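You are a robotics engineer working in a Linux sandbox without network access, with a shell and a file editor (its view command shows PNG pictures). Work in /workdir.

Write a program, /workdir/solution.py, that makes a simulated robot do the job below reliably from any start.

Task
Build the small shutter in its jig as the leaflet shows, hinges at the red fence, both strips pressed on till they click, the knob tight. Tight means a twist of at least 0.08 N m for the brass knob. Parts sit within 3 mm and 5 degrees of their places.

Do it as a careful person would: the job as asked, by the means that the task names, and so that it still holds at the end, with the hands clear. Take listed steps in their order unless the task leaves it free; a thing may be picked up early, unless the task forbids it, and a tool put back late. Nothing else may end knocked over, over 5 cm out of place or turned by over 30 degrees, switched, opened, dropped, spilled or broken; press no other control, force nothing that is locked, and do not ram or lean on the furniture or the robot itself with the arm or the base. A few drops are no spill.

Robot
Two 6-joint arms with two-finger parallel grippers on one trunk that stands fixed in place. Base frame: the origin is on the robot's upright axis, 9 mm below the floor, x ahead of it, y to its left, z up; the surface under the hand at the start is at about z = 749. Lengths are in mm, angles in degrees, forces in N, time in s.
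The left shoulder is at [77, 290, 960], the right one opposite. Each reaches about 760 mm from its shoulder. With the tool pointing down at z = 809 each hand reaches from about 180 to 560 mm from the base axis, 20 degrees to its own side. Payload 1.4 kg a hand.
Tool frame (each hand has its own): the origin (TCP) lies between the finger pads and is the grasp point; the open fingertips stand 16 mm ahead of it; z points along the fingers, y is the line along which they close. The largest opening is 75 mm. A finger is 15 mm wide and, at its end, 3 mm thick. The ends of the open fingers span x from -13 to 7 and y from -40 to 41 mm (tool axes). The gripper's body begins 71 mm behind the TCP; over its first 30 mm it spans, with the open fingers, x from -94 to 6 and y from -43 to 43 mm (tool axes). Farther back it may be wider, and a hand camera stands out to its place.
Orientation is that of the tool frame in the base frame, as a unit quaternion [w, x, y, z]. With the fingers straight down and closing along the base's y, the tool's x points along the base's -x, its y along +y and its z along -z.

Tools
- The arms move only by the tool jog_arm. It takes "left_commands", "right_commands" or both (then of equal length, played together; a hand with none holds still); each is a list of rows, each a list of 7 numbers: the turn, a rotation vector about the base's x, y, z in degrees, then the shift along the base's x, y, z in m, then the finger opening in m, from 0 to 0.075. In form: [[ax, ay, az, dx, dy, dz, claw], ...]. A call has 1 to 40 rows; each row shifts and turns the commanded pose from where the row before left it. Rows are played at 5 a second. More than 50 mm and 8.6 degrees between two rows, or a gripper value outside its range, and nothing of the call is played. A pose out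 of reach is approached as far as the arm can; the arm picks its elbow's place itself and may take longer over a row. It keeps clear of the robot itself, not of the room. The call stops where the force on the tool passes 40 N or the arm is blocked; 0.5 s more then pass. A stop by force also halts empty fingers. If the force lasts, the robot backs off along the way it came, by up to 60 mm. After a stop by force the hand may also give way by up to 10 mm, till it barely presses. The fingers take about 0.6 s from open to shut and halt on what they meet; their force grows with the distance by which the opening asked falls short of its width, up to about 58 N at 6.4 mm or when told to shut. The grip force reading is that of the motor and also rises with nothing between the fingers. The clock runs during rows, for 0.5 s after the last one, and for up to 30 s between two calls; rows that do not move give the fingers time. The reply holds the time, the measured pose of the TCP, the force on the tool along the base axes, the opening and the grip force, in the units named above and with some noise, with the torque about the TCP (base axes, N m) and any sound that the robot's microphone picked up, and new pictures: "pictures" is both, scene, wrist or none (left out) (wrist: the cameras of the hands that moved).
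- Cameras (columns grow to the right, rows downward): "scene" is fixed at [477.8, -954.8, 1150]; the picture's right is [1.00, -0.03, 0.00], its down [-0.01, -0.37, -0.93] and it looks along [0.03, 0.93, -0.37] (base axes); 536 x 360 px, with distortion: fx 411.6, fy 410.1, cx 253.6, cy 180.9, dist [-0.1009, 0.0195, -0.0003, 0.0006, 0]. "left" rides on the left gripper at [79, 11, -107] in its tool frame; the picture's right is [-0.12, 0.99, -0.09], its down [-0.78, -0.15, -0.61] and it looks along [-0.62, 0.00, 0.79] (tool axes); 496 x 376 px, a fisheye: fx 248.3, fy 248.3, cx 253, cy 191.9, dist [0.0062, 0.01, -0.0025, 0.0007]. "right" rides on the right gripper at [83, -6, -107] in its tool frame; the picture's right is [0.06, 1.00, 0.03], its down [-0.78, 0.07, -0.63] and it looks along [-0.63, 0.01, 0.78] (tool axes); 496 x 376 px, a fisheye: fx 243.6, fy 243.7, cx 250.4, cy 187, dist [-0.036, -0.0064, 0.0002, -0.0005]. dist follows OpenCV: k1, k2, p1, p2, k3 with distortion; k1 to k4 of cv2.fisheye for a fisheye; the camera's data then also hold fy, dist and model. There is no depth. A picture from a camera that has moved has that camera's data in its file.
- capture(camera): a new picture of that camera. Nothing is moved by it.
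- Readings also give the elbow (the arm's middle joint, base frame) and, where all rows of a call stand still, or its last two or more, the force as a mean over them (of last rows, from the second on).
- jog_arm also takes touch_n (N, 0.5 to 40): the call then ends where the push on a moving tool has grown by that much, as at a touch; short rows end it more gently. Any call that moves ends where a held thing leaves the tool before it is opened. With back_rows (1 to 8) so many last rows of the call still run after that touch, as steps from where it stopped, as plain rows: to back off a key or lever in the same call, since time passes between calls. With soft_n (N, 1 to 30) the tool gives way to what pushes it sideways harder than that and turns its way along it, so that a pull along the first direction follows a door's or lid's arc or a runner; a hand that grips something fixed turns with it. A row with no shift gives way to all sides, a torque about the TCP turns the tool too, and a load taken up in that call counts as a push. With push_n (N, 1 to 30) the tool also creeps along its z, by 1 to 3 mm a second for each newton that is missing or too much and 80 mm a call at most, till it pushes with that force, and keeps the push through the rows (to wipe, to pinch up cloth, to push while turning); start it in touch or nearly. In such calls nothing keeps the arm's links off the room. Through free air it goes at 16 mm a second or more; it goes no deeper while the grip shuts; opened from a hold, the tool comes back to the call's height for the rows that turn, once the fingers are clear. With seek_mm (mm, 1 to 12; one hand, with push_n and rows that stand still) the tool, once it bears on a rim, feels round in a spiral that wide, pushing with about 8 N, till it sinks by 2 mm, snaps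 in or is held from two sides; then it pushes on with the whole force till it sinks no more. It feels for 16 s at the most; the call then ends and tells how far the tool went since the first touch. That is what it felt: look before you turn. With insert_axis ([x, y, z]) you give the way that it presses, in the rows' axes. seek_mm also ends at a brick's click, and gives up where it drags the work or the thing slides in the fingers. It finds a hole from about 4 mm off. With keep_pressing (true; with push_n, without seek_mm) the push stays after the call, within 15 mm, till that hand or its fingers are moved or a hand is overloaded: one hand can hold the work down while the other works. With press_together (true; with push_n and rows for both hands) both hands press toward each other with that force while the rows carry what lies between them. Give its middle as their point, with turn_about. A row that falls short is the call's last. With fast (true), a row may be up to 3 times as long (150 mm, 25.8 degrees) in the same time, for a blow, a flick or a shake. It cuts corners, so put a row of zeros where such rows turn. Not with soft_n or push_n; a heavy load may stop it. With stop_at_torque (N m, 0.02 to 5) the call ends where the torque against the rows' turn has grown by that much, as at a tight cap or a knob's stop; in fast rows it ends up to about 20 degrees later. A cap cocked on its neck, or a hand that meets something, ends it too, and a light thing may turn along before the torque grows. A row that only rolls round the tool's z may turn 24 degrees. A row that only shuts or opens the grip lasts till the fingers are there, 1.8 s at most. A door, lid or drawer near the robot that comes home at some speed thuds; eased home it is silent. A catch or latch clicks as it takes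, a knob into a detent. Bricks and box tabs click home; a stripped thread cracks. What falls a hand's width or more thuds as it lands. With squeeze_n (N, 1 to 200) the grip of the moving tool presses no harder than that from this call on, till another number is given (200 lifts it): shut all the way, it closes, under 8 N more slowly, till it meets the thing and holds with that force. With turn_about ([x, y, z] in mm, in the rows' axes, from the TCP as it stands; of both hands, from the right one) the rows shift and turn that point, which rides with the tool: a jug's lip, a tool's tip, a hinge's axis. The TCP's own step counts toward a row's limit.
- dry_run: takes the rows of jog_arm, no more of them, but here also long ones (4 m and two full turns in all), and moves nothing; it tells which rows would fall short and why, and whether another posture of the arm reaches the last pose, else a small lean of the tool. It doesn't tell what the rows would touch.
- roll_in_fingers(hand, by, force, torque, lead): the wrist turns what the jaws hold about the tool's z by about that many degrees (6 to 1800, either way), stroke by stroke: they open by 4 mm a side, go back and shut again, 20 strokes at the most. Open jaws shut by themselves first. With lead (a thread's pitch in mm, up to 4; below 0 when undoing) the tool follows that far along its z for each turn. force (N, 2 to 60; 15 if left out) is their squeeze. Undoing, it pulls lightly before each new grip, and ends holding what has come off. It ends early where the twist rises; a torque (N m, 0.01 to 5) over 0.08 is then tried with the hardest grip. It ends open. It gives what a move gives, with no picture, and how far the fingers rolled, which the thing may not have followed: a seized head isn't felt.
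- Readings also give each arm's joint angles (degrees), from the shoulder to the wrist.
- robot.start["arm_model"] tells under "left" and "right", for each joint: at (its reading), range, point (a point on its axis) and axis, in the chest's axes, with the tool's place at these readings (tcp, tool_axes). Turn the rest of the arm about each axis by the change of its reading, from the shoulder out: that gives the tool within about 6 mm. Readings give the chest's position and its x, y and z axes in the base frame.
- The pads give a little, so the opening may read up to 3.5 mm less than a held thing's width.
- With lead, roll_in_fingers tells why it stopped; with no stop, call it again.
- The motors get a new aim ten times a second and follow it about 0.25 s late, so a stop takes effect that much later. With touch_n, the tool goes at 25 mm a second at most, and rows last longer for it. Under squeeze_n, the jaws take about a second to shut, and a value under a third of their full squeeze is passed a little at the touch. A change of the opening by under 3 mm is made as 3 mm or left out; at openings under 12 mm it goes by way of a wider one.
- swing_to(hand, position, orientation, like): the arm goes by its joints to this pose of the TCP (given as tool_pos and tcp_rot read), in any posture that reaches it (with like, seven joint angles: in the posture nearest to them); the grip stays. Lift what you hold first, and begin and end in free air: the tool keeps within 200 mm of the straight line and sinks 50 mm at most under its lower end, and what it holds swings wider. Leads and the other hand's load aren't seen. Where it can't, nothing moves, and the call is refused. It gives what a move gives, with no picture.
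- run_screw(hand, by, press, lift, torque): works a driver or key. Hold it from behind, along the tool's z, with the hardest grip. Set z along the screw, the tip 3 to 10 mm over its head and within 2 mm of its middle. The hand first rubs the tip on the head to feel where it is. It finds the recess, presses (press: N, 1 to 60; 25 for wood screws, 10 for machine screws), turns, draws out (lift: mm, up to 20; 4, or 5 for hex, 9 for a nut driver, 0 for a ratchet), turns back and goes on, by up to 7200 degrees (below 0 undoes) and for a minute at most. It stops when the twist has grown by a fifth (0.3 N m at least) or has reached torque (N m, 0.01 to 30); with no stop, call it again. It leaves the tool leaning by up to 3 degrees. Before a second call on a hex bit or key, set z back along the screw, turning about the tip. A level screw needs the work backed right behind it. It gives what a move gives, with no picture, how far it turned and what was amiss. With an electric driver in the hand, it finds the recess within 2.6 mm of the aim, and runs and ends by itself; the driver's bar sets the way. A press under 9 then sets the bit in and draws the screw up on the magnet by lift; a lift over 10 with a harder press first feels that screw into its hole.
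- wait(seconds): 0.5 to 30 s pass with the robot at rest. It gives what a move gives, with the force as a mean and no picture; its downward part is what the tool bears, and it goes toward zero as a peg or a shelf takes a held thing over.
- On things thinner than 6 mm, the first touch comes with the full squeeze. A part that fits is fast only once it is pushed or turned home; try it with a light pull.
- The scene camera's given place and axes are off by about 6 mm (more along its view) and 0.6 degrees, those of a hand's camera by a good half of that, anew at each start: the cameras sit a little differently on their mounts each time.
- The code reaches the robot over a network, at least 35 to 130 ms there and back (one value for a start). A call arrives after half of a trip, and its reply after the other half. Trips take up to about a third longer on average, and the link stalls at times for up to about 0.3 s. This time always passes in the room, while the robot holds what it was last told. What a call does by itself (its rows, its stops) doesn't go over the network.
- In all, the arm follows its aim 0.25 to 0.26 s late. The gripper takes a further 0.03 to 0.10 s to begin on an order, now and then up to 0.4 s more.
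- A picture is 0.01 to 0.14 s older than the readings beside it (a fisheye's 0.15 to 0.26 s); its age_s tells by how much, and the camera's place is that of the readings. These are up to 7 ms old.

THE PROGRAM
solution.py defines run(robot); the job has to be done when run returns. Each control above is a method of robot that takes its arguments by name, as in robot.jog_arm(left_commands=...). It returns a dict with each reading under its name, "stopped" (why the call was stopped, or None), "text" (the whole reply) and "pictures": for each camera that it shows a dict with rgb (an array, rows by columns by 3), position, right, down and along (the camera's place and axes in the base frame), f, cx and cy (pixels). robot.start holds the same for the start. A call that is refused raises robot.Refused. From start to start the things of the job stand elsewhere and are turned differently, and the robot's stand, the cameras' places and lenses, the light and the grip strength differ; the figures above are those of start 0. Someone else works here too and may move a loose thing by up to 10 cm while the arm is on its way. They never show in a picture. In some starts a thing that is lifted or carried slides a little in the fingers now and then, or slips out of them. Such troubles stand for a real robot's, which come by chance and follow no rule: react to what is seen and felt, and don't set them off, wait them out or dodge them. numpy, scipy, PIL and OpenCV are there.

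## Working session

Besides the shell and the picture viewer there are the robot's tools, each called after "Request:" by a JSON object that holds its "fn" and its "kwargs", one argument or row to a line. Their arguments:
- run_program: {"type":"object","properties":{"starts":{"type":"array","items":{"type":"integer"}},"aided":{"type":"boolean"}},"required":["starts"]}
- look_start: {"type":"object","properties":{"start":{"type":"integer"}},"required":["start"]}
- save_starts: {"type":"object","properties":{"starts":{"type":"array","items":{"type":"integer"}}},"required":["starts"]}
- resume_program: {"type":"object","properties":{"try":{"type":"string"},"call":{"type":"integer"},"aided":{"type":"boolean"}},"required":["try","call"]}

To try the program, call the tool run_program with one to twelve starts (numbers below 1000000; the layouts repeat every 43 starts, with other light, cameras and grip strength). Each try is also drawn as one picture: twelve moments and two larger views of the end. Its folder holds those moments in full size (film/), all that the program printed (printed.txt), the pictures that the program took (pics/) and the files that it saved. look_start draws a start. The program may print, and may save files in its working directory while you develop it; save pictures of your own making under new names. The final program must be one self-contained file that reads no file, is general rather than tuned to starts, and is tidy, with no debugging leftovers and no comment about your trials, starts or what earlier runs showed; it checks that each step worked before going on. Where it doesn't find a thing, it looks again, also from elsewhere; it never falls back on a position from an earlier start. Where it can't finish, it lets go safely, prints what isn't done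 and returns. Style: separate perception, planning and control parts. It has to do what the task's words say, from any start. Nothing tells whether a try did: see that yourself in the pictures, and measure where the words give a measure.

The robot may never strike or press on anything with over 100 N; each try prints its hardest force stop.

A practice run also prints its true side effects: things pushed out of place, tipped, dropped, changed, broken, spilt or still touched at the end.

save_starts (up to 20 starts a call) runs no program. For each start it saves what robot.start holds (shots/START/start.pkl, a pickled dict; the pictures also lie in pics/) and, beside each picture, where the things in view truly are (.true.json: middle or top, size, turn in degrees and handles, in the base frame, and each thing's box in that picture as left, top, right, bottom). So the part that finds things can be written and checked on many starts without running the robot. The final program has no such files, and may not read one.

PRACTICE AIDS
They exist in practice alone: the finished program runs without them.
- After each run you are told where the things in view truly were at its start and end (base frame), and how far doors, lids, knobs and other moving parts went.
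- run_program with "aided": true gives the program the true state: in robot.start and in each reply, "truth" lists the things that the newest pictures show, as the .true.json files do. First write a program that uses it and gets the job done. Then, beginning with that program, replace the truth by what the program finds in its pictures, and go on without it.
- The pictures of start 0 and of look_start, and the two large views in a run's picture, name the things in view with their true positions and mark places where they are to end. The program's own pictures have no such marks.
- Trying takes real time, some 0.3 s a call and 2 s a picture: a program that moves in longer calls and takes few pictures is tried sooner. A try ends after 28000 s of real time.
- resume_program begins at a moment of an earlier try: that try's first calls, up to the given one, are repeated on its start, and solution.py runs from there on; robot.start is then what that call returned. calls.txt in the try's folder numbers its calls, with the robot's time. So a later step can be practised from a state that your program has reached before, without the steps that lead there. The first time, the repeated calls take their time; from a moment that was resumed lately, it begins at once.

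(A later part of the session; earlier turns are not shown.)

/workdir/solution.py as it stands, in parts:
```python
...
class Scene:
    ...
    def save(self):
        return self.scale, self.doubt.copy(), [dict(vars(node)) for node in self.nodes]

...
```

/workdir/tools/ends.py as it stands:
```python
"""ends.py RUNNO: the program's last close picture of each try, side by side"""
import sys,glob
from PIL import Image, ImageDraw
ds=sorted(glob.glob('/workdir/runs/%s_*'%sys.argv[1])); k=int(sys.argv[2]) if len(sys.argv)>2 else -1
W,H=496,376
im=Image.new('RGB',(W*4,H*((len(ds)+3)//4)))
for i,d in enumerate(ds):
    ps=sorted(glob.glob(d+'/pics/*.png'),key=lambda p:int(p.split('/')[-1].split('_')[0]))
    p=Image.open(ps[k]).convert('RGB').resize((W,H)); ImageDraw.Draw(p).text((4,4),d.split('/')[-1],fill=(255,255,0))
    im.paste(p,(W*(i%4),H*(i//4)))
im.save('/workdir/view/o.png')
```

Request:
{"fn": "run_program", "kwargs": {
  "starts": [3001,3004,3008,3012,3015,3019,3023,3026,3030,3034,3037,3041]
}}

```text
start 3001: the program ran to its end; ended at 1702 s after 768 calls; force stops 0; side effects: none; picture: runs/050_start3001/film.png
truly, at the start (base frame, mm): hinged stile middle [257.0, -439.0, 761.0], turned 168.0 degrees; studded stile middle [262.0, -380.0, 766.0], turned 166.0 degrees; cross rail middle [585.0, 64.0, 750.0], turned -5.0 degrees; cross rail middle [526.0, 240.0, 750.0], turned -8.0 degrees; louver slat middle [348.0, 305.0, 763.0], turned -83.0 degrees; louver slat middle [352.0, 275.0, 763.0], turned -83.0 degrees; louver slat middle [356.0, 246.0, 763.0], turned -83.0 degrees; louver slat middle [369.0, 217.0, 763.0], turned -83.0 degrees; louver slat middle [364.0, 186.0, 763.0], turned -83.0 degrees; louver slat middle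 [367.0, 156.0, 763.0], turned -83.0 degrees; louver slat middle [371.0, 126.0, 763.0], turned -83.0 degrees; louver slat middle [375.0, 97.0, 763.0], turned -83.0 degrees; two-hole strip middle [324.0, -533.0, 759.0], turned 1.0 degrees; three-hole strip middle [324.0, -601.0, 759.0], turned -173.0 degrees; brass knob middle [422.0, -357.0, 756.0], turned 99.0 degrees; slat rack middle [362.0, 201.0, 751.0], turned -83.0 degrees
truly, at the end (base frame, mm): hinged stile middle [408.0, -175.0, 770.0], turned -104.0 degrees; studded stile middle [248.0, -132.0, 775.0], turned -105.0 degrees; cross rail middle [292.0, -287.0, 774.0], turned -105.0 degrees; cross rail middle [361.0, -18.0, 774.0], turned -105.0 degrees; louver slat middle [351.0, -58.0, 768.0], turned -105.0 degrees; louver slat middle [344.0, -85.0, 768.0], turned -105.0 degrees; louver slat middle [337.0, -112.0, 768.0], turned -105.0 degrees; louver slat middle [330.0, -139.0, 768.0], turned -105.0 degrees; louver slat middle [323.0, -167.0, 768.0], turned -105.0 degrees; louver slat middle [316.0, -194.0, 768.0], turned -105.0 degrees; louver slat middle [309.0, -221.0, 768.0], turned -105.0 degrees; louver slat middle [302.0, -248.0, 768.0], turned -105.0 degrees; two-hole strip middle [405.0, -174.0, 785.0], turned 76.0 degrees; three-hole strip middle [248.0, -132.0, 785.0], turned -105.0 degrees; brass knob middle [248.0, -132.0, 802.0], turned 117.0 degrees; strip rest middle [324.0, -565.0, 749.0], turned -90.0 degrees
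Setback: the cross rail isn't where it should be.
The two-hole strip has clicked home.
The three-hole strip has clicked home.
The knob is tight: it bears 0.18 N m.
The shutter is built.

start 3004: the program ran to its end; ended at 1487 s after 660 calls; force stops 0; side effects: none; picture: runs/050_start3004/film.png
truly, at the start (base frame, mm): hinged stile middle [487.0, -484.0, 760.0], turned -158.0 degrees; studded stile middle [446.0, -210.0, 765.0], turned 31.0 degrees; cross rail middle [467.0, 354.0, 750.0], turned 32.0 degrees; cross rail middle [529.0, 461.0, 750.0], turned 16.0 degrees; louver slat middle [252.0, 467.0, 762.0], turned -67.0 degrees; louver slat middle [263.0, 440.0, 762.0], turned -67.0 degrees; louver slat middle [275.0, 412.0, 762.0], turned -67.0 degrees; louver slat middle [286.0, 385.0, 762.0], turned -67.0 degrees; louver slat middle [298.0, 358.0, 762.0], turned -67.0 degrees; louver slat middle [310.0, 331.0, 762.0], turned -67.0 degrees; louver slat middle [321.0, 304.0, 762.0], turned -67.0 degrees; louver slat middle [338.0, 279.0, 762.0], turned -66.0 degrees; two-hole strip middle [482.0, -298.0, 759.0], turned 22.0 degrees; three-hole strip middle [495.0, -354.0, 759.0], turned -158.0 degrees; brass knob middle [566.0, -86.0, 755.0], turned 77.0 degrees; slat rack middle [292.0, 372.0, 751.0], turned -67.0 degrees
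truly, at the end (base frame, mm): hinged stile middle [477.0, 48.0, 770.0], turned -80.0 degrees; studded stile middle [316.0, 20.0, 775.0], turned -80.0 degrees; cross rail middle [372.0, 168.0, 773.0], turned 100.0 degrees; cross rail middle [418.0, -100.0, 773.0], turned -80.0 degrees; louver slat middle [383.0, 102.0, 767.0], turned -80.0 degrees; louver slat middle [387.0, 75.0, 767.0], turned -80.0 degrees; louver slat middle [378.0, 129.0, 767.0], turned -80.0 degrees; louver slat middle [392.0, 48.0, 767.0], turned -80.0 degrees; louver slat middle [397.0, 20.0, 767.0], turned -80.0 degrees; louver slat middle [402.0, -7.0, 767.0], turned -80.0 degrees; louver slat middle [406.0, -34.0, 767.0], turned -80.0 degrees; louver slat middle [411.0, -62.0, 767.0], turned -80.0 degrees; two-hole strip middle [474.0, 47.0, 784.0], turned 100.0 degrees; three-hole strip middle [316.0, 20.0, 784.0], turned -80.0 degrees; brass knob middle [316.0, 20.0, 801.0], turned 84.0 degrees; slat rack middle [291.0, 374.0, 751.0], turned -67.0 degrees
The three-hole strip has clicked home.
The two-hole strip has clicked home.
The knob is tight: it bears 0.18 N m.
The shutter is built.

start 3008: the program ran to its end; ended at 1680 s after 745 calls; force stops 0; side effects: none; picture: runs/050_start3008/film.png
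truly, at the start (base frame, mm): hinged stile middle [421.0, -274.0, 766.0], turned 3.0 degrees; studded stile middle [440.0, -372.0, 771.0], turned 6.0 degrees; cross rail middle [681.0, 305.0, 756.0], turned -109.0 degrees; cross rail middle [618.0, 136.0, 756.0], turned -11.0 degrees; louver slat middle [433.0, 395.0, 768.0], turned -86.0 degrees; louver slat middle [435.0, 365.0, 768.0], turned -86.0 degrees; louver slat middle [437.0, 335.0, 768.0], turned -86.0 degrees; louver slat middle [448.0, 306.0, 768.0], turned -86.0 degrees; louver slat middle [442.0, 275.0, 768.0], turned -86.0 degrees; louver slat middle [444.0, 246.0, 768.0], turned -86.0 degrees; louver slat middle [446.0, 216.0, 768.0], turned -86.0 degrees; louver slat middle [449.0, 186.0, 768.0], turned -86.0 degrees; two-hole strip middle [454.0, -478.0, 765.0], turned -166.0 degrees; three-hole strip middle [458.0, -542.0, 765.0], turned -167.0 degrees; brass knob middle [639.0, -300.0, 761.0], turned 115.0 degrees; strip rest middle [455.0, -507.0, 755.0], turned -88.0 degrees
truly, at the end (base frame, mm): hinged stile middle [519.0, -86.0, 775.0], turned -98.0 degrees; studded stile middle [356.0, -61.0, 780.0], turned -99.0 degrees; cross rail middle [456.0, 63.0, 779.0], turned -98.0 degrees; cross rail middle [416.0, -210.0, 779.0], turned 81.0 degrees; louver slat middle [434.0, -87.0, 773.0], turned -99.0 degrees; louver slat middle [442.0, -32.0, 773.0], turned -99.0 degrees; louver slat middle [450.0, 23.0, 773.0], turned -99.0 degrees; louver slat middle [438.0, -59.0, 773.0], turned -99.0 degrees; louver slat middle [446.0, -4.0, 773.0], turned -99.0 degrees; louver slat middle [430.0, -115.0, 773.0], turned -99.0 degrees; louver slat middle [425.0, -142.0, 773.0], turned -99.0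 degrees; louver slat middle [421.0, -170.0, 773.0], turned -99.0 degrees; two-hole strip middle [516.0, -86.0, 790.0], turned -98.0 degrees; three-hole strip middle [356.0, -61.0, 790.0], turned -98.0 degrees; brass knob middle [356.0, -61.0, 807.0], turned 27.0 degrees; strip rest middle [455.0, -507.0, 755.0], turned -88.0 degrees
Setback: the right arm was stopped on its way.
The studded stile has slipped from the grip.
Setback: the slat 1 from the right didn't go in.
The three-hole strip has clicked home.
The two-hole strip has clicked home.
The knob is tight: it bears 0.17 N m.
The shutter is built.

start 3012: the program ran to its end; ended at 1657 s after 710 calls; force stops 0; side effects: none; picture: runs/050_start3012/film.png
truly, at the start (base frame, mm): hinged stile middle [622.0, 1.0, 749.0], turned 37.0 degrees; studded stile middle [665.0, -49.0, 754.0], turned 36.0 degrees; cross rail middle [378.0, 468.0, 738.0], turned 37.0 degrees; cross rail middle [478.0, 611.0, 738.0], turned -136.0 degrees; louver slat middle [163.0, 542.0, 751.0], turned -53.0 degrees; louver slat middle [181.0, 517.0, 751.0], turned -53.0 degrees; louver slat middle [199.0, 493.0, 751.0], turned -53.0 degrees; louver slat middle [214.0, 466.0, 751.0], turned -53.0 degrees; louver slat middle [236.0, 443.0, 751.0], turned -53.0 degrees; louver slat middle [254.0, 418.0, 751.0], turned -53.0 degrees; louver slat middle [273.0, 394.0, 751.0], turned -53.0 degrees; louver slat middle [293.0, 371.0, 751.0], turned -54.0 degrees; two-hole strip middle [731.0, -180.0, 748.0], turned -132.0 degrees; three-hole strip middle [682.0, -126.0, 748.0], turned -142.0 degrees; brass knob middle [715.0, 194.0, 744.0], turned 165.0 degrees; slat rack middle [227.0, 455.0, 739.0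], turned -53.0 degrees
truly, at the end (base frame, mm): hinged stile middle [560.0, 236.0, 759.0], turned -58.0 degrees; studded stile middle [417.0, 145.0, 764.0], turned -58.0 degrees; cross rail middle [412.0, 309.0, 762.0], turned 122.0 degrees; cross rail middle [563.0, 69.0, 762.0], turned -58.0 degrees; louver slat middle [526.0, 129.0, 756.0], turned 122.0 degrees; louver slat middle [495.0, 177.0, 756.0], turned -58.0 degrees; louver slat middle [449.0, 251.0, 756.0], turned -58.0 degrees; louver slat middle [480.0, 202.0, 756.0], turned -58.0 degrees; louver slat middle [434.0, 275.0, 756.0], turned -58.0 degrees; louver slat middle [464.0, 226.0, 756.0], turned -58.0 degrees; louver slat middle [541.0, 104.0, 756.0], turned 122.0 degrees; louver slat middle [510.0, 153.0, 756.0], turned -58.0 degrees; two-hole strip middle [558.0, 234.0, 774.0], turned -58.0 degrees; three-hole strip middle [417.0, 145.0, 774.0], turned -58.0 degrees; brass knob middle [417.0, 145.0, 791.0], turned 15.0 degrees; slat rack middle [224.0, 459.0, 739.0], turned -53.0 degrees
Setback: the studded stile isn't where it should be.
Setback: the three-hole strip didn't go in.
The three-hole strip has clicked home.
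The two-hole strip has clicked home.
The knob is tight: it bears 0.20 N m.
The shutter is built.

start 3015: the program ran to its end; ended at 1361 s after 638 calls; force stops 0; side effects: none; picture: runs/050_start3015/film.png
truly, at the start (base frame, mm): hinged stile middle [419.0, -162.0, 754.0], turned 0.0 degrees; studded stile middle [518.0, -247.0, 759.0], turned -12.0 degrees; cross rail middle [459.0, 394.0, 744.0], turned 155.0 degrees; cross rail middle [613.0, 463.0, 744.0], turned 39.0 degrees; louver slat middle [302.0, 498.0, 756.0], turned -88.0 degrees; louver slat middle [303.0, 467.0, 756.0], turned -88.0 degrees; louver slat middle [304.0, 436.0, 756.0], turned -88.0 degrees; louver slat middle [305.0, 405.0, 756.0], turned -88.0 degrees; louver slat middle [306.0, 374.0, 756.0], turned -88.0 degrees; louver slat middle [307.0, 343.0, 756.0], turned -88.0 degrees; louver slat middle [308.0, 312.0, 756.0], turned -88.0 degrees; louver slat middle [299.0, 282.0, 756.0], turned -88.0 degrees; two-hole strip middle [418.0, -392.0, 753.0], turned 179.0 degrees; three-hole strip middle [428.0, -321.0, 753.0], turned 177.0 degrees; brass knob middle [526.0, 141.0, 749.0], turned 171.0 degrees; slat rack middle [306.0, 390.0, 744.0], turned -88.0 degrees
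truly, at the end (base frame, mm): hinged stile middle [466.0, 54.0, 764.0], turned -87.0 degrees; studded stile middle [295.0, 45.0, 769.0], turned -87.0 degrees; cross rail middle [371.0, 192.0, 768.0], turned 93.0 degrees; cross rail middle [386.0, -94.0, 768.0], turned 93.0 degrees; louver slat middle [384.0, -52.0, 762.0], turned -87.0 degrees; louver slat middle [382.0, -23.0, 762.0], turned -87.0 degrees; louver slat middle [374.0, 122.0, 762.0], turned -87.0 degrees; louver slat middle [376.0, 93.0, 762.0], turned -87.0 degrees; louver slat middle [377.0, 64.0, 762.0], turned -87.0 degrees; louver slat middle [379.0, 35.0, 762.0], turned -87.0 degrees; louver slat middle [380.0, 6.0, 762.0], turned -87.0 degrees; louver slat middle [373.0, 151.0, 762.0], turned -87.0 degrees; two-hole strip middle [462.0, 53.0, 779.0], turned -87.0 degrees; three-hole strip middle [295.0, 45.0, 779.0], turned -87.0 degrees; brass knob middle [295.0, 45.0, 797.0], turned -18.0 degrees; slat rack middle [306.0, 389.0, 744.0], turned -88.0 degrees
The three-hole strip has clicked home.
The two-hole strip has clicked home.
The knob is tight: it bears 0.18 N m.
The shutter is built.

start 3019: the program ran to its end; ended at 1381 s after 624 calls; force stops 0; side effects: none; picture: runs/050_start3019/film.png
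truly, at the start (base frame, mm): hinged stile middle [404.0, -416.0, 758.0], turned 177.0 degrees; studded stile middle [357.0, -349.0, 763.0], turned -178.0 degrees; cross rail middle [503.0, 80.0, 747.0], turned 176.0 degrees; cross rail middle [543.0, 316.0, 747.0], turned 106.0 degrees; louver slat middle [266.0, 314.0, 760.0], turned -78.0 degrees; louver slat middle [272.0, 284.0, 760.0], turned -78.0 degrees; louver slat middle [278.0, 254.0, 760.0], turned -78.0 degrees; louver slat middle [284.0, 225.0, 760.0], turned -78.0 degrees; louver slat middle [290.0, 195.0, 760.0], turned -78.0 degrees; louver slat middle [297.0, 165.0, 760.0], turned -78.0 degrees; louver slat middle [303.0, 136.0, 760.0], turned -78.0 degrees; louver slat middle [309.0, 106.0, 760.0], turned -78.0 degrees; two-hole strip middle [391.0, -509.0, 757.0], turned 0.0 degrees; three-hole strip middle [401.0, -570.0, 757.0], turned 3.0 degrees; brass knob middle [583.0, -311.0, 753.0], turned 29.0 degrees; slat rack middle [287.0, 210.0, 748.0], turned -78.0 degrees
truly, at the end (base frame, mm): hinged stile middle [456.0, -101.0, 768.0], turned -89.0 degrees; studded stile middle [289.0, -105.0, 772.0], turned -89.0 degrees; cross rail middle [374.0, -242.0, 771.0], turned 91.0 degrees; cross rail middle [368.0, 37.0, 771.0], turned 91.0 degrees; louver slat middle [369.0, -32.0, 765.0], turned -89.0 degrees; louver slat middle [369.0, -3.0, 765.0], turned -89.0 degrees; louver slat middle [370.0, -60.0, 765.0], turned -89.0 degrees; louver slat middle [371.0, -117.0, 765.0], turned 91.0 degrees; louver slat middle [370.0, -88.0, 765.0], turned -89.0 degrees; louver slat middle [372.0, -145.0, 765.0], turned -89.0 degrees; louver slat middle [372.0, -173.0, 765.0], turned -89.0 degrees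; louver slat middle [373.0, -202.0, 765.0], turned -89.0 degrees; two-hole strip middle [453.0, -101.0, 782.0], turned 91.0 degrees; three-hole strip middle [289.0, -105.0, 782.0], turned 91.0 degrees; brass knob middle [289.0, -105.0, 799.0], turned -132.0 degrees; strip rest middle [394.0, -538.0, 747.0], turned -86.0 degrees
Setback: the hinged stile isn't where it should be.
The two-hole strip has clicked home.
The three-hole strip has clicked home.
The knob is tight: it bears 0.27 N m.
The shutter is built.

start 3023: the program ran to its end; ended at 1607 s after 720 calls; force stops 0; side effects: none; picture: runs/050_start3023/film.png
truly, at the start (base frame, mm): hinged stile middle [551.0, -40.0, 766.0], turned 15.0 degrees; studded stile middle [616.0, -142.0, 771.0], turned 12.0 degrees; cross rail middle [502.0, 461.0, 756.0], turned -152.0 degrees; cross rail middle [613.0, 526.0, 756.0], turned -9.0 degrees; louver slat middle [308.0, 596.0, 768.0], turned -71.0 degrees; louver slat middle [312.0, 565.0, 768.0], turned -71.0 degrees; louver slat middle [322.0, 537.0, 768.0], turned -71.0 degrees; louver slat middle [332.0, 508.0, 768.0], turned -71.0 degrees; louver slat middle [342.0, 480.0, 768.0], turned -71.0 degrees; louver slat middle [357.0, 454.0, 768.0], turned -71.0 degrees; louver slat middle [362.0, 423.0, 768.0], turned -71.0 degrees; louver slat middle [372.0, 394.0, 768.0], turned -71.0 degrees; two-hole strip middle [729.0, -273.0, 765.0], turned -180.0 degrees; three-hole strip middle [719.0, -208.0, 765.0], turned -176.0 degrees; brass knob middle [663.0, 41.0, 761.0], turned -22.0 degrees; slat rack middle [337.0, 494.0, 756.0], turned -71.0 degrees
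truly, at the end (base frame, mm): hinged stile middle [588.0, 175.0, 776.0], turned -77.0 degrees; studded stile middle [426.0, 137.0, 781.0], turned -77.0 degrees; cross rail middle [474.0, 291.0, 779.0], turned 103.0 degrees; cross rail middle [537.0, 19.0, 779.0], turned -77.0 degrees; louver slat middle [528.0, 59.0, 773.0], turned -77.0 degrees; louver slat middle [521.0, 87.0, 773.0], turned -77.0 degrees; louver slat middle [515.0, 114.0, 773.0], turned -77.0 degrees; louver slat middle [483.0, 252.0, 773.0], turned -77.0 degrees; louver slat middle [489.0, 224.0, 773.0], turned -77.0 degrees; louver slat middle [509.0, 142.0, 773.0], turned -77.0 degrees; louver slat middle [502.0, 169.0, 773.0], turned -77.0 degrees; louver slat middle [496.0, 197.0, 773.0], turned -77.0 degrees; two-hole strip middle [585.0, 174.0, 791.0], turned 103.0 degrees; three-hole strip middle [426.0, 137.0, 791.0], turned -77.0 degrees; brass knob middle [426.0, 137.0, 808.0], turned -140.0 degrees; slat rack middle [338.0, 487.0, 756.0], turned -71.0 degrees
Setback: the cross rail isn't where it should be.
The three-hole strip has clicked home.
The two-hole strip has clicked home.
The knob is tight: it bears 0.20 N m.
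The shutter is built.

start 3026: the program ran to its end; ended at 1323 s after 617 calls; force stops 0; side effects: none; picture: runs/050_start3026/film.png
truly, at the start (base frame, mm): hinged stile middle [435.0, -230.0, 755.0], turned -164.0 degrees; studded stile middle [393.0, -153.0, 760.0], turned -160.0 degrees; cross rail middle [395.0, 381.0, 745.0], turned 19.0 degrees; cross rail middle [556.0, 395.0, 745.0], turned -54.0 degrees; louver slat middle [238.0, 495.0, 757.0], turned -81.0 degrees; louver slat middle [243.0, 466.0, 757.0], turned -81.0 degrees; louver slat middle [247.0, 438.0, 757.0], turned -81.0 degrees; louver slat middle [252.0, 409.0, 757.0], turned -81.0 degrees; louver slat middle [256.0, 381.0, 757.0], turned -81.0 degrees; louver slat middle [261.0, 352.0, 757.0], turned -81.0 degrees; louver slat middle [266.0, 323.0, 757.0], turned -81.0 degrees; louver slat middle [270.0, 295.0, 757.0], turned -81.0 degrees; two-hole strip middle [542.0, -365.0, 755.0], turned -160.0 degrees; three-hole strip middle [514.0, -296.0, 755.0], turned -154.0 degrees; brass knob middle [472.0, 175.0, 750.0], turned 121.0 degrees; slat rack middle [254.0, 395.0, 746.0], turned -81.0 degrees
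truly, at the end (base frame, mm): hinged stile middle [443.0, 78.0, 764.0], turned -77.0 degrees; studded stile middle [288.0, 42.0, 769.0], turned -77.0 degrees; cross rail middle [333.0, 189.0, 768.0], turned 103.0 degrees; cross rail middle [395.0, -70.0, 768.0], turned -77.0 degrees; louver slat middle [386.0, -32.0, 762.0], turned 103.0 degrees; louver slat middle [348.0, 126.0, 762.0], turned -77.0 degrees; louver slat middle [367.0, 47.0, 762.0], turned -77.0 degrees; louver slat middle [342.0, 152.0, 762.0], turned -77.0 degrees; louver slat middle [354.0, 99.0, 762.0], turned -77.0 degrees; louver slat middle [361.0, 73.0, 762.0], turned -77.0 degrees; louver slat middle [373.0, 20.0, 762.0], turned 103.0 degrees; louver slat middle [379.0, -6.0, 762.0], turned 103.0 degrees; two-hole strip middle [440.0, 77.0, 779.0], turned -76.0 degrees; three-hole strip middle [288.0, 42.0, 779.0], turned -77.0 degrees; brass knob middle [288.0, 42.0, 795.0], turned 76.0 degrees; slat rack middle [254.0, 395.0, 746.0], turned -81.0 degrees
The three-hole strip has clicked home.
The two-hole strip has clicked home.
The knob is tight: it bears 0.21 N m.
The shutter is built.

start 3030: the program ran to its end; ended at 1419 s after 640 calls; force stops 0; side effects: none; picture: runs/050_start3030/film.png
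truly, at the start (base frame, mm): hinged stile middle [410.0, -247.0, 748.0], turned 4.0 degrees; studded stile middle [442.0, -177.0, 753.0], turned -1.0 degrees; cross rail middle [481.0, 379.0, 738.0], turned -14.0 degrees; cross rail middle [642.0, 446.0, 738.0], turned 42.0 degrees; louver slat middle [317.0, 531.0, 750.0], turned -83.0 degrees; louver slat middle [321.0, 502.0, 750.0], turned -83.0 degrees; louver slat middle [324.0, 472.0, 750.0], turned -83.0 degrees; louver slat middle [328.0, 442.0, 750.0], turned -83.0 degrees; louver slat middle [326.0, 411.0, 750.0], turned -82.0 degrees; louver slat middle [336.0, 382.0, 750.0], turned -83.0 degrees; louver slat middle [339.0, 352.0, 750.0], turned -83.0 degrees; louver slat middle [343.0, 323.0, 750.0], turned -83.0 degrees; two-hole strip middle [512.0, -345.0, 747.0], turned -6.0 degrees; three-hole strip middle [515.0, -405.0, 747.0], turned 173.0 degrees; brass knob middle [532.0, -68.0, 743.0], turned 150.0 degrees; slat rack middle [330.0, 427.0, 738.0], turned -83.0 degrees
truly, at the end (base frame, mm): hinged stile middle [478.0, 66.0, 758.0], turned -87.0 degrees; studded stile middle [313.0, 58.0, 763.0], turned -87.0 degrees; cross rail middle [387.0, 200.0, 761.0], turned -87.0 degrees; cross rail middle [402.0, -77.0, 761.0], turned 93.0 degrees; louver slat middle [399.0, -36.0, 755.0], turned -87.0 degrees; louver slat middle [398.0, -8.0, 755.0], turned -87.0 degrees; louver slat middle [389.0, 161.0, 755.0], turned -87.0 degrees; louver slat middle [392.0, 105.0, 755.0], turned -87.0 degrees; louver slat middle [390.0, 133.0, 755.0], turned -87.0 degrees; louver slat middle [393.0, 76.0, 755.0], turned -87.0 degrees; louver slat middle [395.0, 48.0, 755.0], turned -87.0 degrees;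 louver slat middle [396.0, 20.0, 755.0], turned -87.0 degrees; two-hole strip middle [475.0, 66.0, 772.0], turned 93.0 degrees; three-hole strip middle [313.0, 58.0, 772.0], turned -87.0 degrees; brass knob middle [313.0, 58.0, 789.0], turned 172.0 degrees; slat rack middle [330.0, 426.0, 738.0], turned -83.0 degrees
The three-hole strip has clicked home.
Setback: the two-hole strip isn't where it should be.
The two-hole strip has slipped from the grip.
The two-hole strip has clicked home.
The knob is tight: it bears 0.22 N m.
The shutter is built.

start 3034: the program ran to its end; ended at 1778 s after 776 calls; force stops 0; side effects: none; picture: runs/050_start3034/film.png
truly, at the start (base frame, mm): hinged stile middle [416.0, -293.0, 756.0], turned -10.0 degrees; studded stile middle [399.0, -367.0, 761.0], turned -9.0 degrees; cross rail middle [511.0, 229.0, 746.0], turned -179.0 degrees; cross rail middle [641.0, 318.0, 746.0], turned -19.0 degrees; louver slat middle [380.0, 363.0, 758.0], turned -100.0 degrees; louver slat middle [375.0, 333.0, 758.0], turned -100.0 degrees; louver slat middle [370.0, 304.0, 758.0], turned -100.0 degrees; louver slat middle [365.0, 274.0, 758.0], turned -100.0 degrees; louver slat middle [359.0, 245.0, 758.0], turned -100.0 degrees; louver slat middle [354.0, 215.0, 758.0], turned -100.0 degrees; louver slat middle [349.0, 186.0, 758.0], turned -100.0 degrees; louver slat middle [344.0, 156.0, 758.0], turned -100.0 degrees; two-hole strip middle [371.0, -461.0, 756.0], turned 171.0 degrees; three-hole strip middle [358.0, -526.0, 756.0], turned -4.0 degrees; brass knob middle [548.0, -186.0, 752.0], turned 123.0 degrees; slat rack middle [362.0, 259.0, 747.0], turned -100.0 degrees
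truly, at the end (base frame, mm): hinged stile middle [499.0, -80.0, 766.0], turned -96.0 degrees; studded stile middle [335.0, -63.0, 771.0], turned -96.0 degrees; cross rail middle [431.0, 67.0, 769.0], turned -96.0 degrees; cross rail middle [401.0, -208.0, 769.0], turned 84.0 degrees; louver slat middle [408.0, -141.0, 763.0], turned -96.0 degrees; louver slat middle [412.0, -113.0, 763.0], turned -96.0 degrees; louver slat middle [417.0, -57.0, 763.0], turned -96.0 degrees; louver slat middle [420.0, -29.0, 763.0], turned -96.0 degrees; louver slat middle [427.0, 27.0, 763.0], turned -96.0 degrees; louver slat middle [423.0, -1.0, 763.0], turned -96.0 degrees; louver slat middle [414.0, -85.0, 763.0], turned -96.0 degrees; louver slat middle [405.0, -168.0, 763.0], turned 84.0 degrees; two-hole strip middle [496.0, -79.0, 781.0], turned -96.0 degrees; three-hole strip middle [335.0, -63.0, 781.0], turned 84.0 degrees; brass knob middle [335.0, -63.0, 798.0], turned -152.0 degrees; strip rest middle [365.0, -495.0, 745.0], turned -93.0 degrees
Setback: the right arm was stopped on its way.
The hinged stile has slipped from the grip.
Setback: the hinged stile isn't where it should be.
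The hinged stile has slipped from the grip.
Setback: the studded stile isn't where it should be.
Setback: the slat 2 from the right didn't go in.
Setback: the three-hole strip didn't go in.
Setback: the three-hole strip didn't go in.
The three-hole strip has clicked home.
The two-hole strip has clicked home.
The knob is tight: it bears 0.19 N m.
The shutter is built.

start 3037: the program ran to its end; ended at 1724 s after 766 calls; force stops 0; side effects: none; picture: runs/050_start3037/film.png
truly, at the start (base frame, mm): hinged stile middle [453.0, -447.0, 756.0], turned 159.0 degrees; studded stile middle [475.0, -368.0, 761.0], turned 153.0 degrees; cross rail middle [647.0, 308.0, 746.0], turned -35.0 degrees; cross rail middle [673.0, -2.0, 746.0], turned 165.0 degrees; louver slat middle [476.0, 308.0, 758.0], turned -92.0 degrees; louver slat middle [475.0, 277.0, 758.0], turned -92.0 degrees; louver slat middle [467.0, 247.0, 758.0], turned -92.0 degrees; louver slat middle [473.0, 216.0, 758.0], turned -92.0 degrees; louver slat middle [471.0, 186.0, 758.0], turned -92.0 degrees; louver slat middle [470.0, 156.0, 758.0], turned -92.0 degrees; louver slat middle [469.0, 125.0, 758.0], turned -92.0 degrees; louver slat middle [468.0, 95.0, 758.0], turned -92.0 degrees; two-hole strip middle [439.0, -609.0, 755.0], turned -19.0 degrees; three-hole strip middle [466.0, -548.0, 755.0], turned 168.0 degrees; brass knob middle [678.0, -313.0, 751.0], turned 16.0 degrees; slat rack middle [472.0, 201.0, 747.0], turned -92.0 degrees
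truly, at the end (base frame, mm): hinged stile middle [580.0, -152.0, 766.0], turned -100.0 degrees; studded stile middle [414.0, -124.0, 771.0], turned -100.0 degrees; cross rail middle [519.0, 0.0, 769.0], turned -100.0 degrees; cross rail middle [471.0, -276.0, 769.0], turned -99.0 degrees; louver slat middle [502.0, -96.0, 763.0], turned -100.0 degrees; louver slat middle [507.0, -68.0, 763.0], turned -100.0 degrees; louver slat middle [512.0, -40.0, 763.0], turned -100.0 degrees; louver slat middle [497.0, -124.0, 763.0], turned -100.0 degrees; louver slat middle [492.0, -152.0, 763.0], turned -100.0 degrees; louver slat middle [487.0, -180.0, 763.0], turned -100.0 degrees; louver slat middle [482.0, -208.0, 763.0], turned -100.0 degrees; louver slat middle [478.0, -236.0, 763.0], turned -100.0 degrees; two-hole strip middle [576.0, -152.0, 781.0], turned 80.0 degrees; three-hole strip middle [414.0, -124.0, 781.0], turned -100.0 degrees; brass knob middle [414.0, -124.0, 798.0], turned 164.0 degrees; strip rest middle [456.0, -578.0, 745.0], turned -112.0 degrees
The three-hole strip has clicked home.
The two-hole strip has clicked home.
The knob is tight: it bears 0.25 N m.
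The shutter is built.

start 3041: the program ran to its end; ended at 1301 s after 618 calls; force stops 0; side effects: none; picture: runs/050_start3041/film.png
truly, at the start (base frame, mm): hinged stile middle [388.0, -248.0, 762.0], turned -14.0 degrees; studded stile middle [347.0, -329.0, 767.0], turned -180.0 degrees; cross rail middle [435.0, 326.0, 752.0], turned 179.0 degrees; cross rail middle [584.0, 350.0, 752.0], turned -37.0 degrees; louver slat middle [329.0, 377.0, 764.0], turned -90.0 degrees; louver slat middle [329.0, 348.0, 764.0], turned -90.0 degrees; louver slat middle [329.0, 319.0, 764.0], turned -90.0 degrees; louver slat middle [329.0, 290.0, 764.0], turned -90.0 degrees; louver slat middle [329.0, 260.0, 764.0], turned -90.0 degrees; louver slat middle [330.0, 231.0, 764.0], turned -90.0 degrees; louver slat middle [330.0, 202.0, 764.0], turned -90.0 degrees; louver slat middle [330.0, 173.0, 764.0], turned -90.0 degrees; two-hole strip middle [366.0, -490.0, 762.0], turned 155.0 degrees; three-hole strip middle [391.0, -427.0, 762.0], turned 155.0 degrees; brass knob middle [552.0, -78.0, 758.0], turned -48.0 degrees; slat rack middle [329.0, 275.0, 753.0], turned -90.0 degrees
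truly, at the end (base frame, mm): hinged stile middle [461.0, -48.0, 772.0], turned -91.0 degrees; studded stile middle [300.0, -45.0, 777.0], turned -91.0 degrees; cross rail middle [382.0, 88.0, 775.0], turned 88.0 degrees; cross rail middle [376.0, -181.0, 775.0], turned -91.0 degrees; louver slat middle [379.0, -87.0, 769.0], turned -91.0 degrees; louver slat middle [380.0, -33.0, 769.0], turned -91.0 degrees; louver slat middle [381.0, 22.0, 769.0], turned -91.0 degrees; louver slat middle [382.0, 49.0, 769.0], turned -91.0 degrees; louver slat middle [381.0, -5.0, 769.0], turned -91.0 degrees; louver slat middle [380.0, -60.0, 769.0], turned -91.0 degrees; louver slat middle [378.0, -114.0, 769.0], turned 89.0 degrees; louver slat middle [378.0, -142.0, 769.0], turned 89.0 degrees; two-hole strip middle [458.0, -48.0, 786.0], turned -91.0 degrees; three-hole strip middle [300.0, -45.0, 786.0], turned -91.0 degrees; brass knob middle [300.0, -45.0, 802.0], turned -8.0 degrees; strip rest middle [382.0, -457.0, 752.0], turned -115.0 degrees
The two-hole strip has clicked home.
The three-hole strip has clicked home.
The knob is tight: it bears 0.24 N m.
The shutter is built.
```

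```bash
cd /workdir && rm -f view/o.png && python3 tools/ends.py 050 && cp view/o.png view/ends050.png && grep -n "def leaflet_steps" -A24 solution.py && cat tools/leaf.py; ls view | head -50
```

```text
1613:def leaflet_steps(scene):
1614-    """The seats of each step of the leaflet: stiles, rails, right-hand slats, left-hand slats, strips, knob."""
1615-    across, slat_height, sides = turn('z', 90), 16.1, np.linspace(-1, 1, 7)
1616-    slat_xs = SLOT_MOUTHS[::-1] - (STILE_TOP - slat_height) * np.tan(np.radians(SLOT_LEAN))
1617-    slots = [Seat(scene, 'slat %d from the right' % (k + 1), 'slat', pose, 28, range(-28, 5, 4))
1618-             for k, pose in enumerate(shift(slat_xs, 0, slat_height) @ turn('y', SLAT_LEAN) @ across)]
1619-    for *firsts, last in (slots[:4], slots[4:]):
1620-        for seat in firsts:
1621-            seat.relay = copy.copy(last)
1622-    return [
1623-        [Seat(scene, kind, kind, shift(0, y, STILE_TOP / 2), JIG_RIM - JIG_FLOOR, 9 * sides)
1624-         for kind, y in (('hinged stile', STILE_Y), ('studded stile', -STILE_Y))],
1625-        [Seat(scene, side + ' cross rail', 'cross rail', shift(x, 0, LAP_TOP + 7.55) @ across, DOWEL_TOP - LAP_TOP)
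1626-         for side, x in (('right', DOWEL_X), ('left', -DOWEL_X))],
1627-        *[[seat] for seat in slots],
1628-        [Seat(scene, kind, kind, shift(0, y, STILE_TOP + 3.5), top - STILE_TOP, 7.5 * sides)
1629-         for kind, y, top in (('two-hole strip', STILE_Y, DOWEL_TOP), ('three-hole strip', -STILE_Y, STUD_TOP))],
1630-        [Seat(scene, 'knob', 'knob', shift(0, -STILE_Y, STILE_TOP + 20), STUD_TOP - STILE_TOP - 7)],
1631-    ]
1632-
1633-
1634-class Grasps:
1635-    """The ways to hold a thing: tool poses in its frame, the direction of each back from the thing, and their cost."""
1636-    TILTS = (-30, -20, -10, 0, 10, 20, 30, 38, 44)
1637-
exec(open('/workdir/tools/dev.py').read())
ims=[]
for name in sys.argv[1:]:
    R=Run(name); last=max(int(l.split('|')[0]) for l in open(R.dir+'/trace.txt') if '!survey' in l)
    V=R.views(0,last); sc=R.after(last); L=sc.all('leaflet')[0]
    T=L.pose@turn('x',65.6); best=None
    a,b=np.meshgrid(np.arange(-230,230,1.),np.arange(320,0,-1.)); P=apply(T,np.dstack([a,b,0*a])); tot=np.zeros(a.shape+(3,)); W=np.zeros(a.shape)+1e-30
    for v in V:
        l=apply(inv(sc.enter(v)),P); px=sc.lenses[v.hand].project(l); w=resample(v.clear,px,cv2.INTER_NEAREST)*(300/norm(l))**12
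        im=resample(np.ascontiguousarray(v.picture['rgb'][...,::-1]),px,cv2.INTER_CUBIC); tot+=w[...,None]*im; W+=w
    im=np.uint8(tot/W[...,None]); cv2.putText(im,name[4:],(300,14),0,.5,(255,0,255)); ims.append(im)
mont(ims,'/workdir/view/o.png',5,.85)
a.png
b.png
ends050.png
o.png
p.png
```

View /workdir/view/ends050.png

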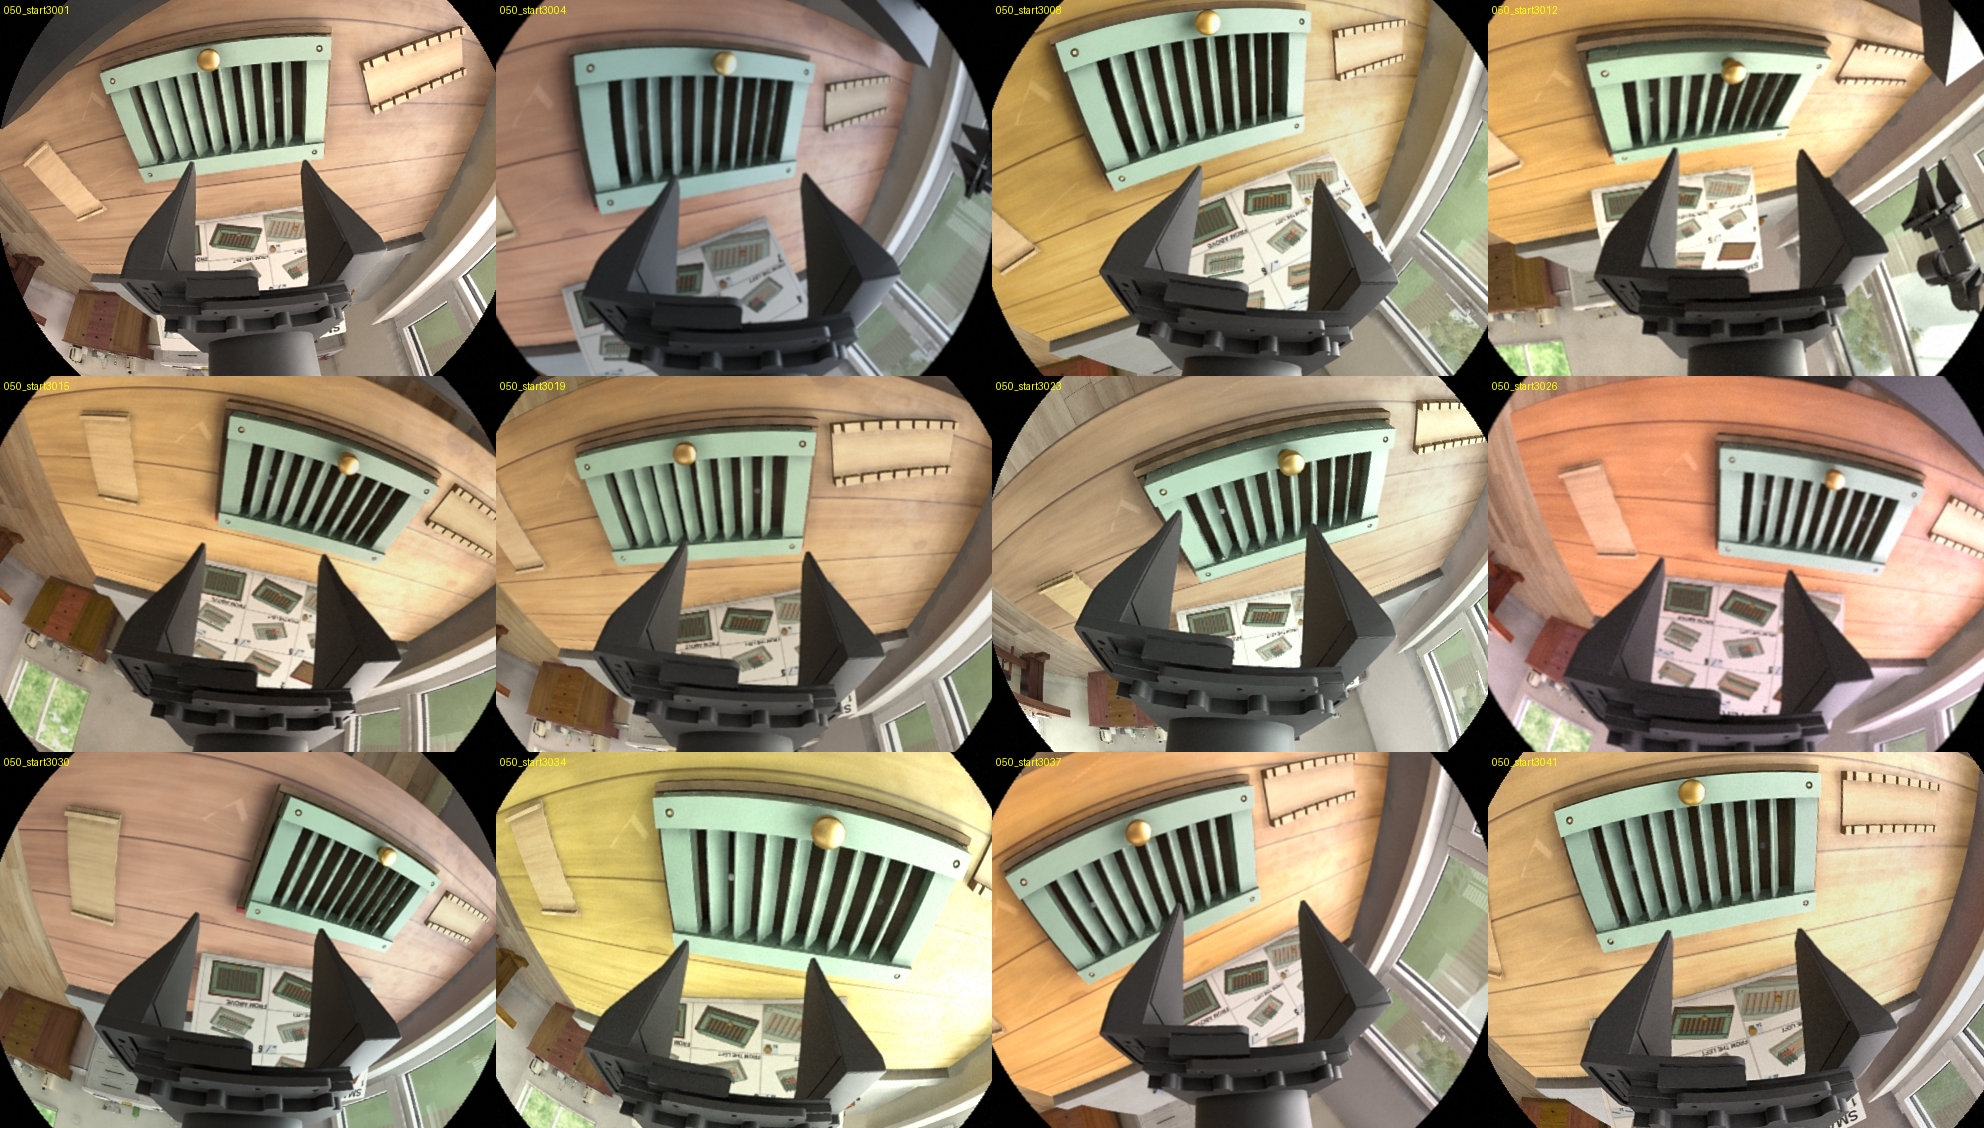

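```bash
cd /workdir && python3 - <<'EOF'
from PIL import Image
import glob
ims=[]
for s in (3015,3026,3041):
    p=sorted(glob.glob('runs/050_start%d/film/00_*'%s))[0]
    im=Image.open(p).convert('RGB'); print(im.size); ims.append(im)
w,h=ims[0].size
out=Image.new('RGB',(1800,620))
for i,im in enumerate(ims):
    out.paste(im.crop((int(.42*w),int(.12*h),int(.76*w),int(.64*h))).resize((600,620),Image.LANCZOS),(600*i,0))
out.save('view/leaf050.png')
EOF
cmp solution.py runs/050_start3041/solution.py && echo "solution.py is the tested file"
```

```text
(640, 400)
(640, 400)
(640, 400)
solution.py is the tested file
```

View /workdir/view/leaf050.png

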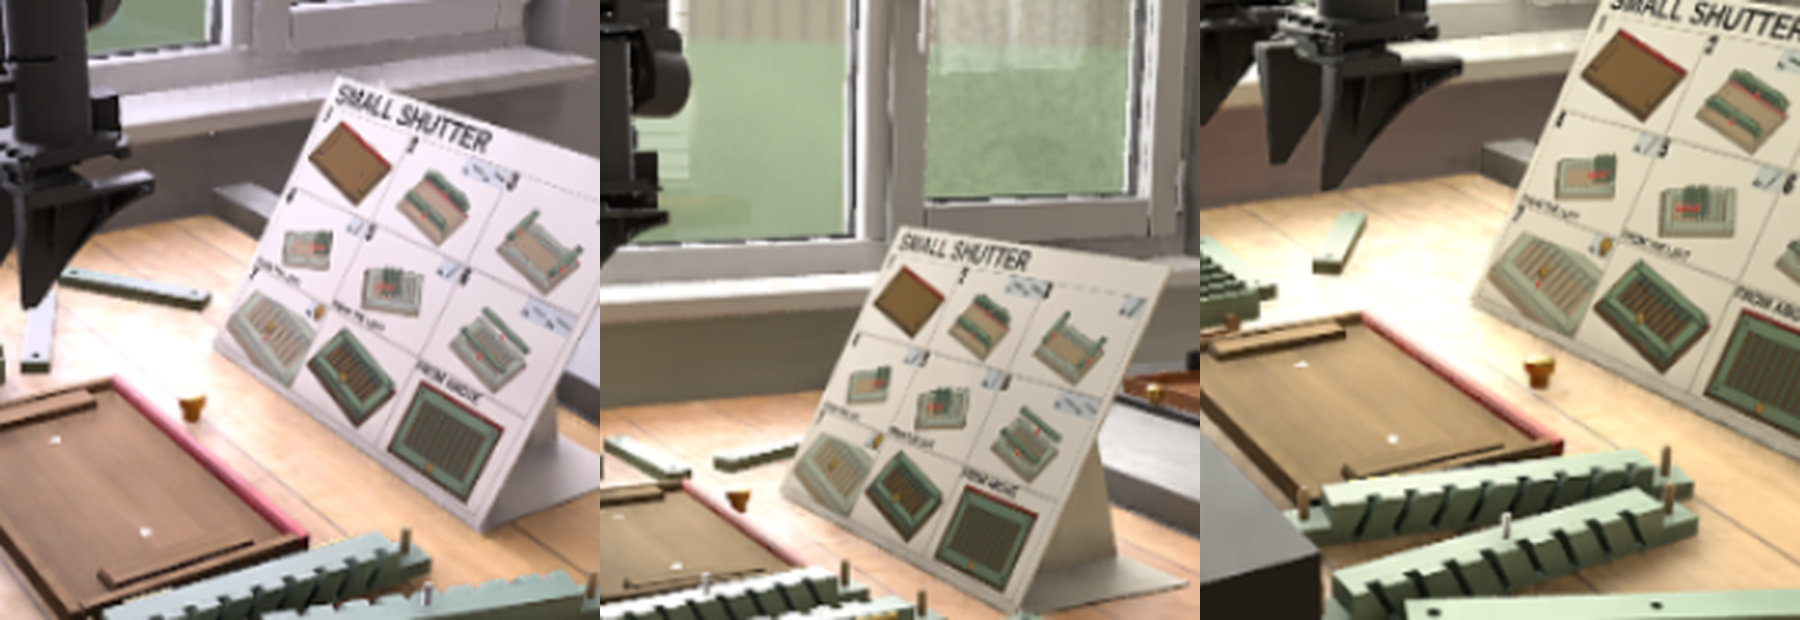

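View /workdir/runs/050_start3034/film.png

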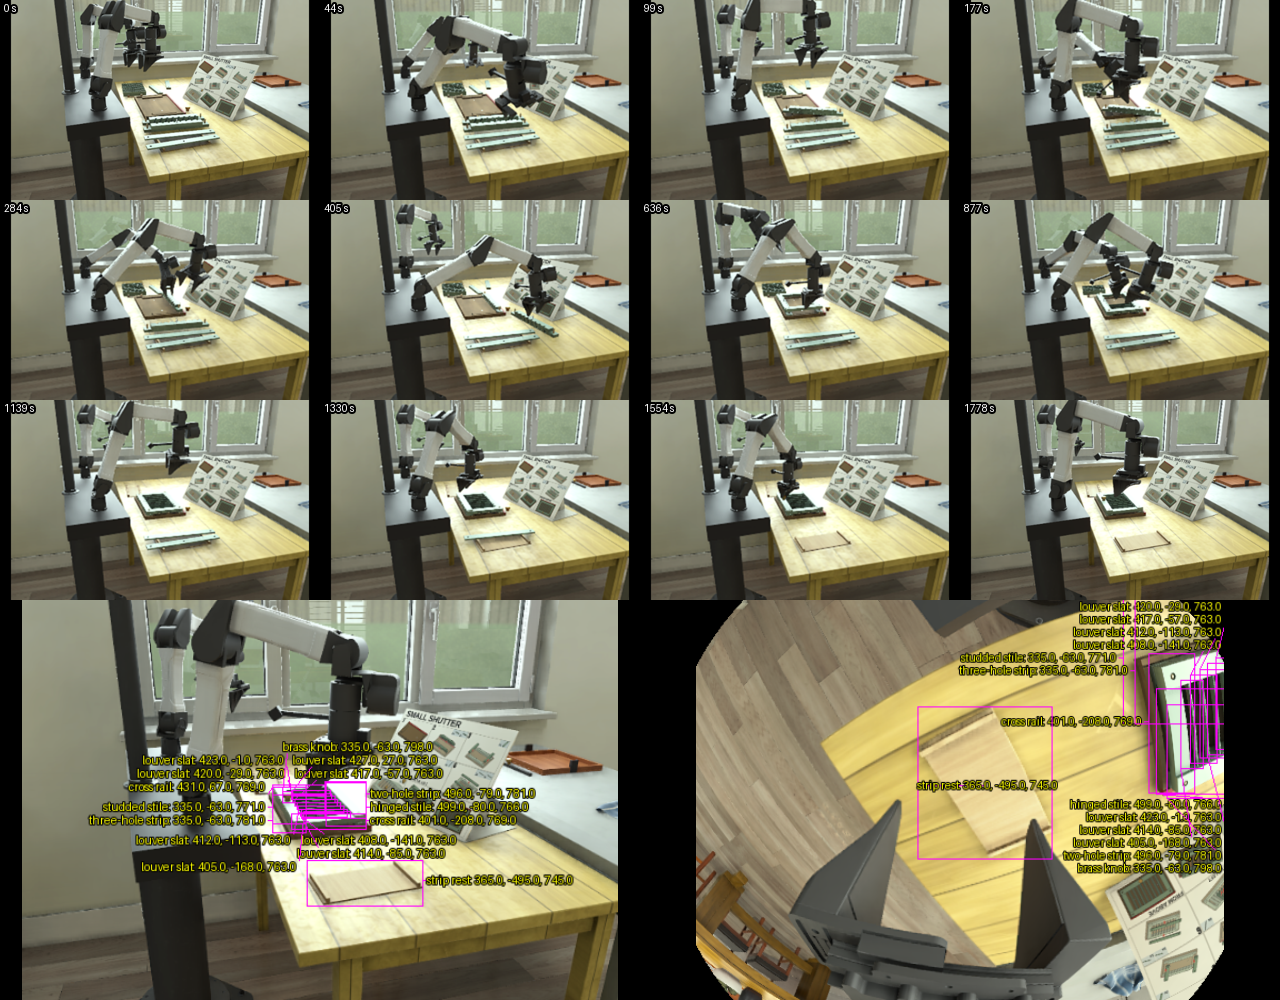

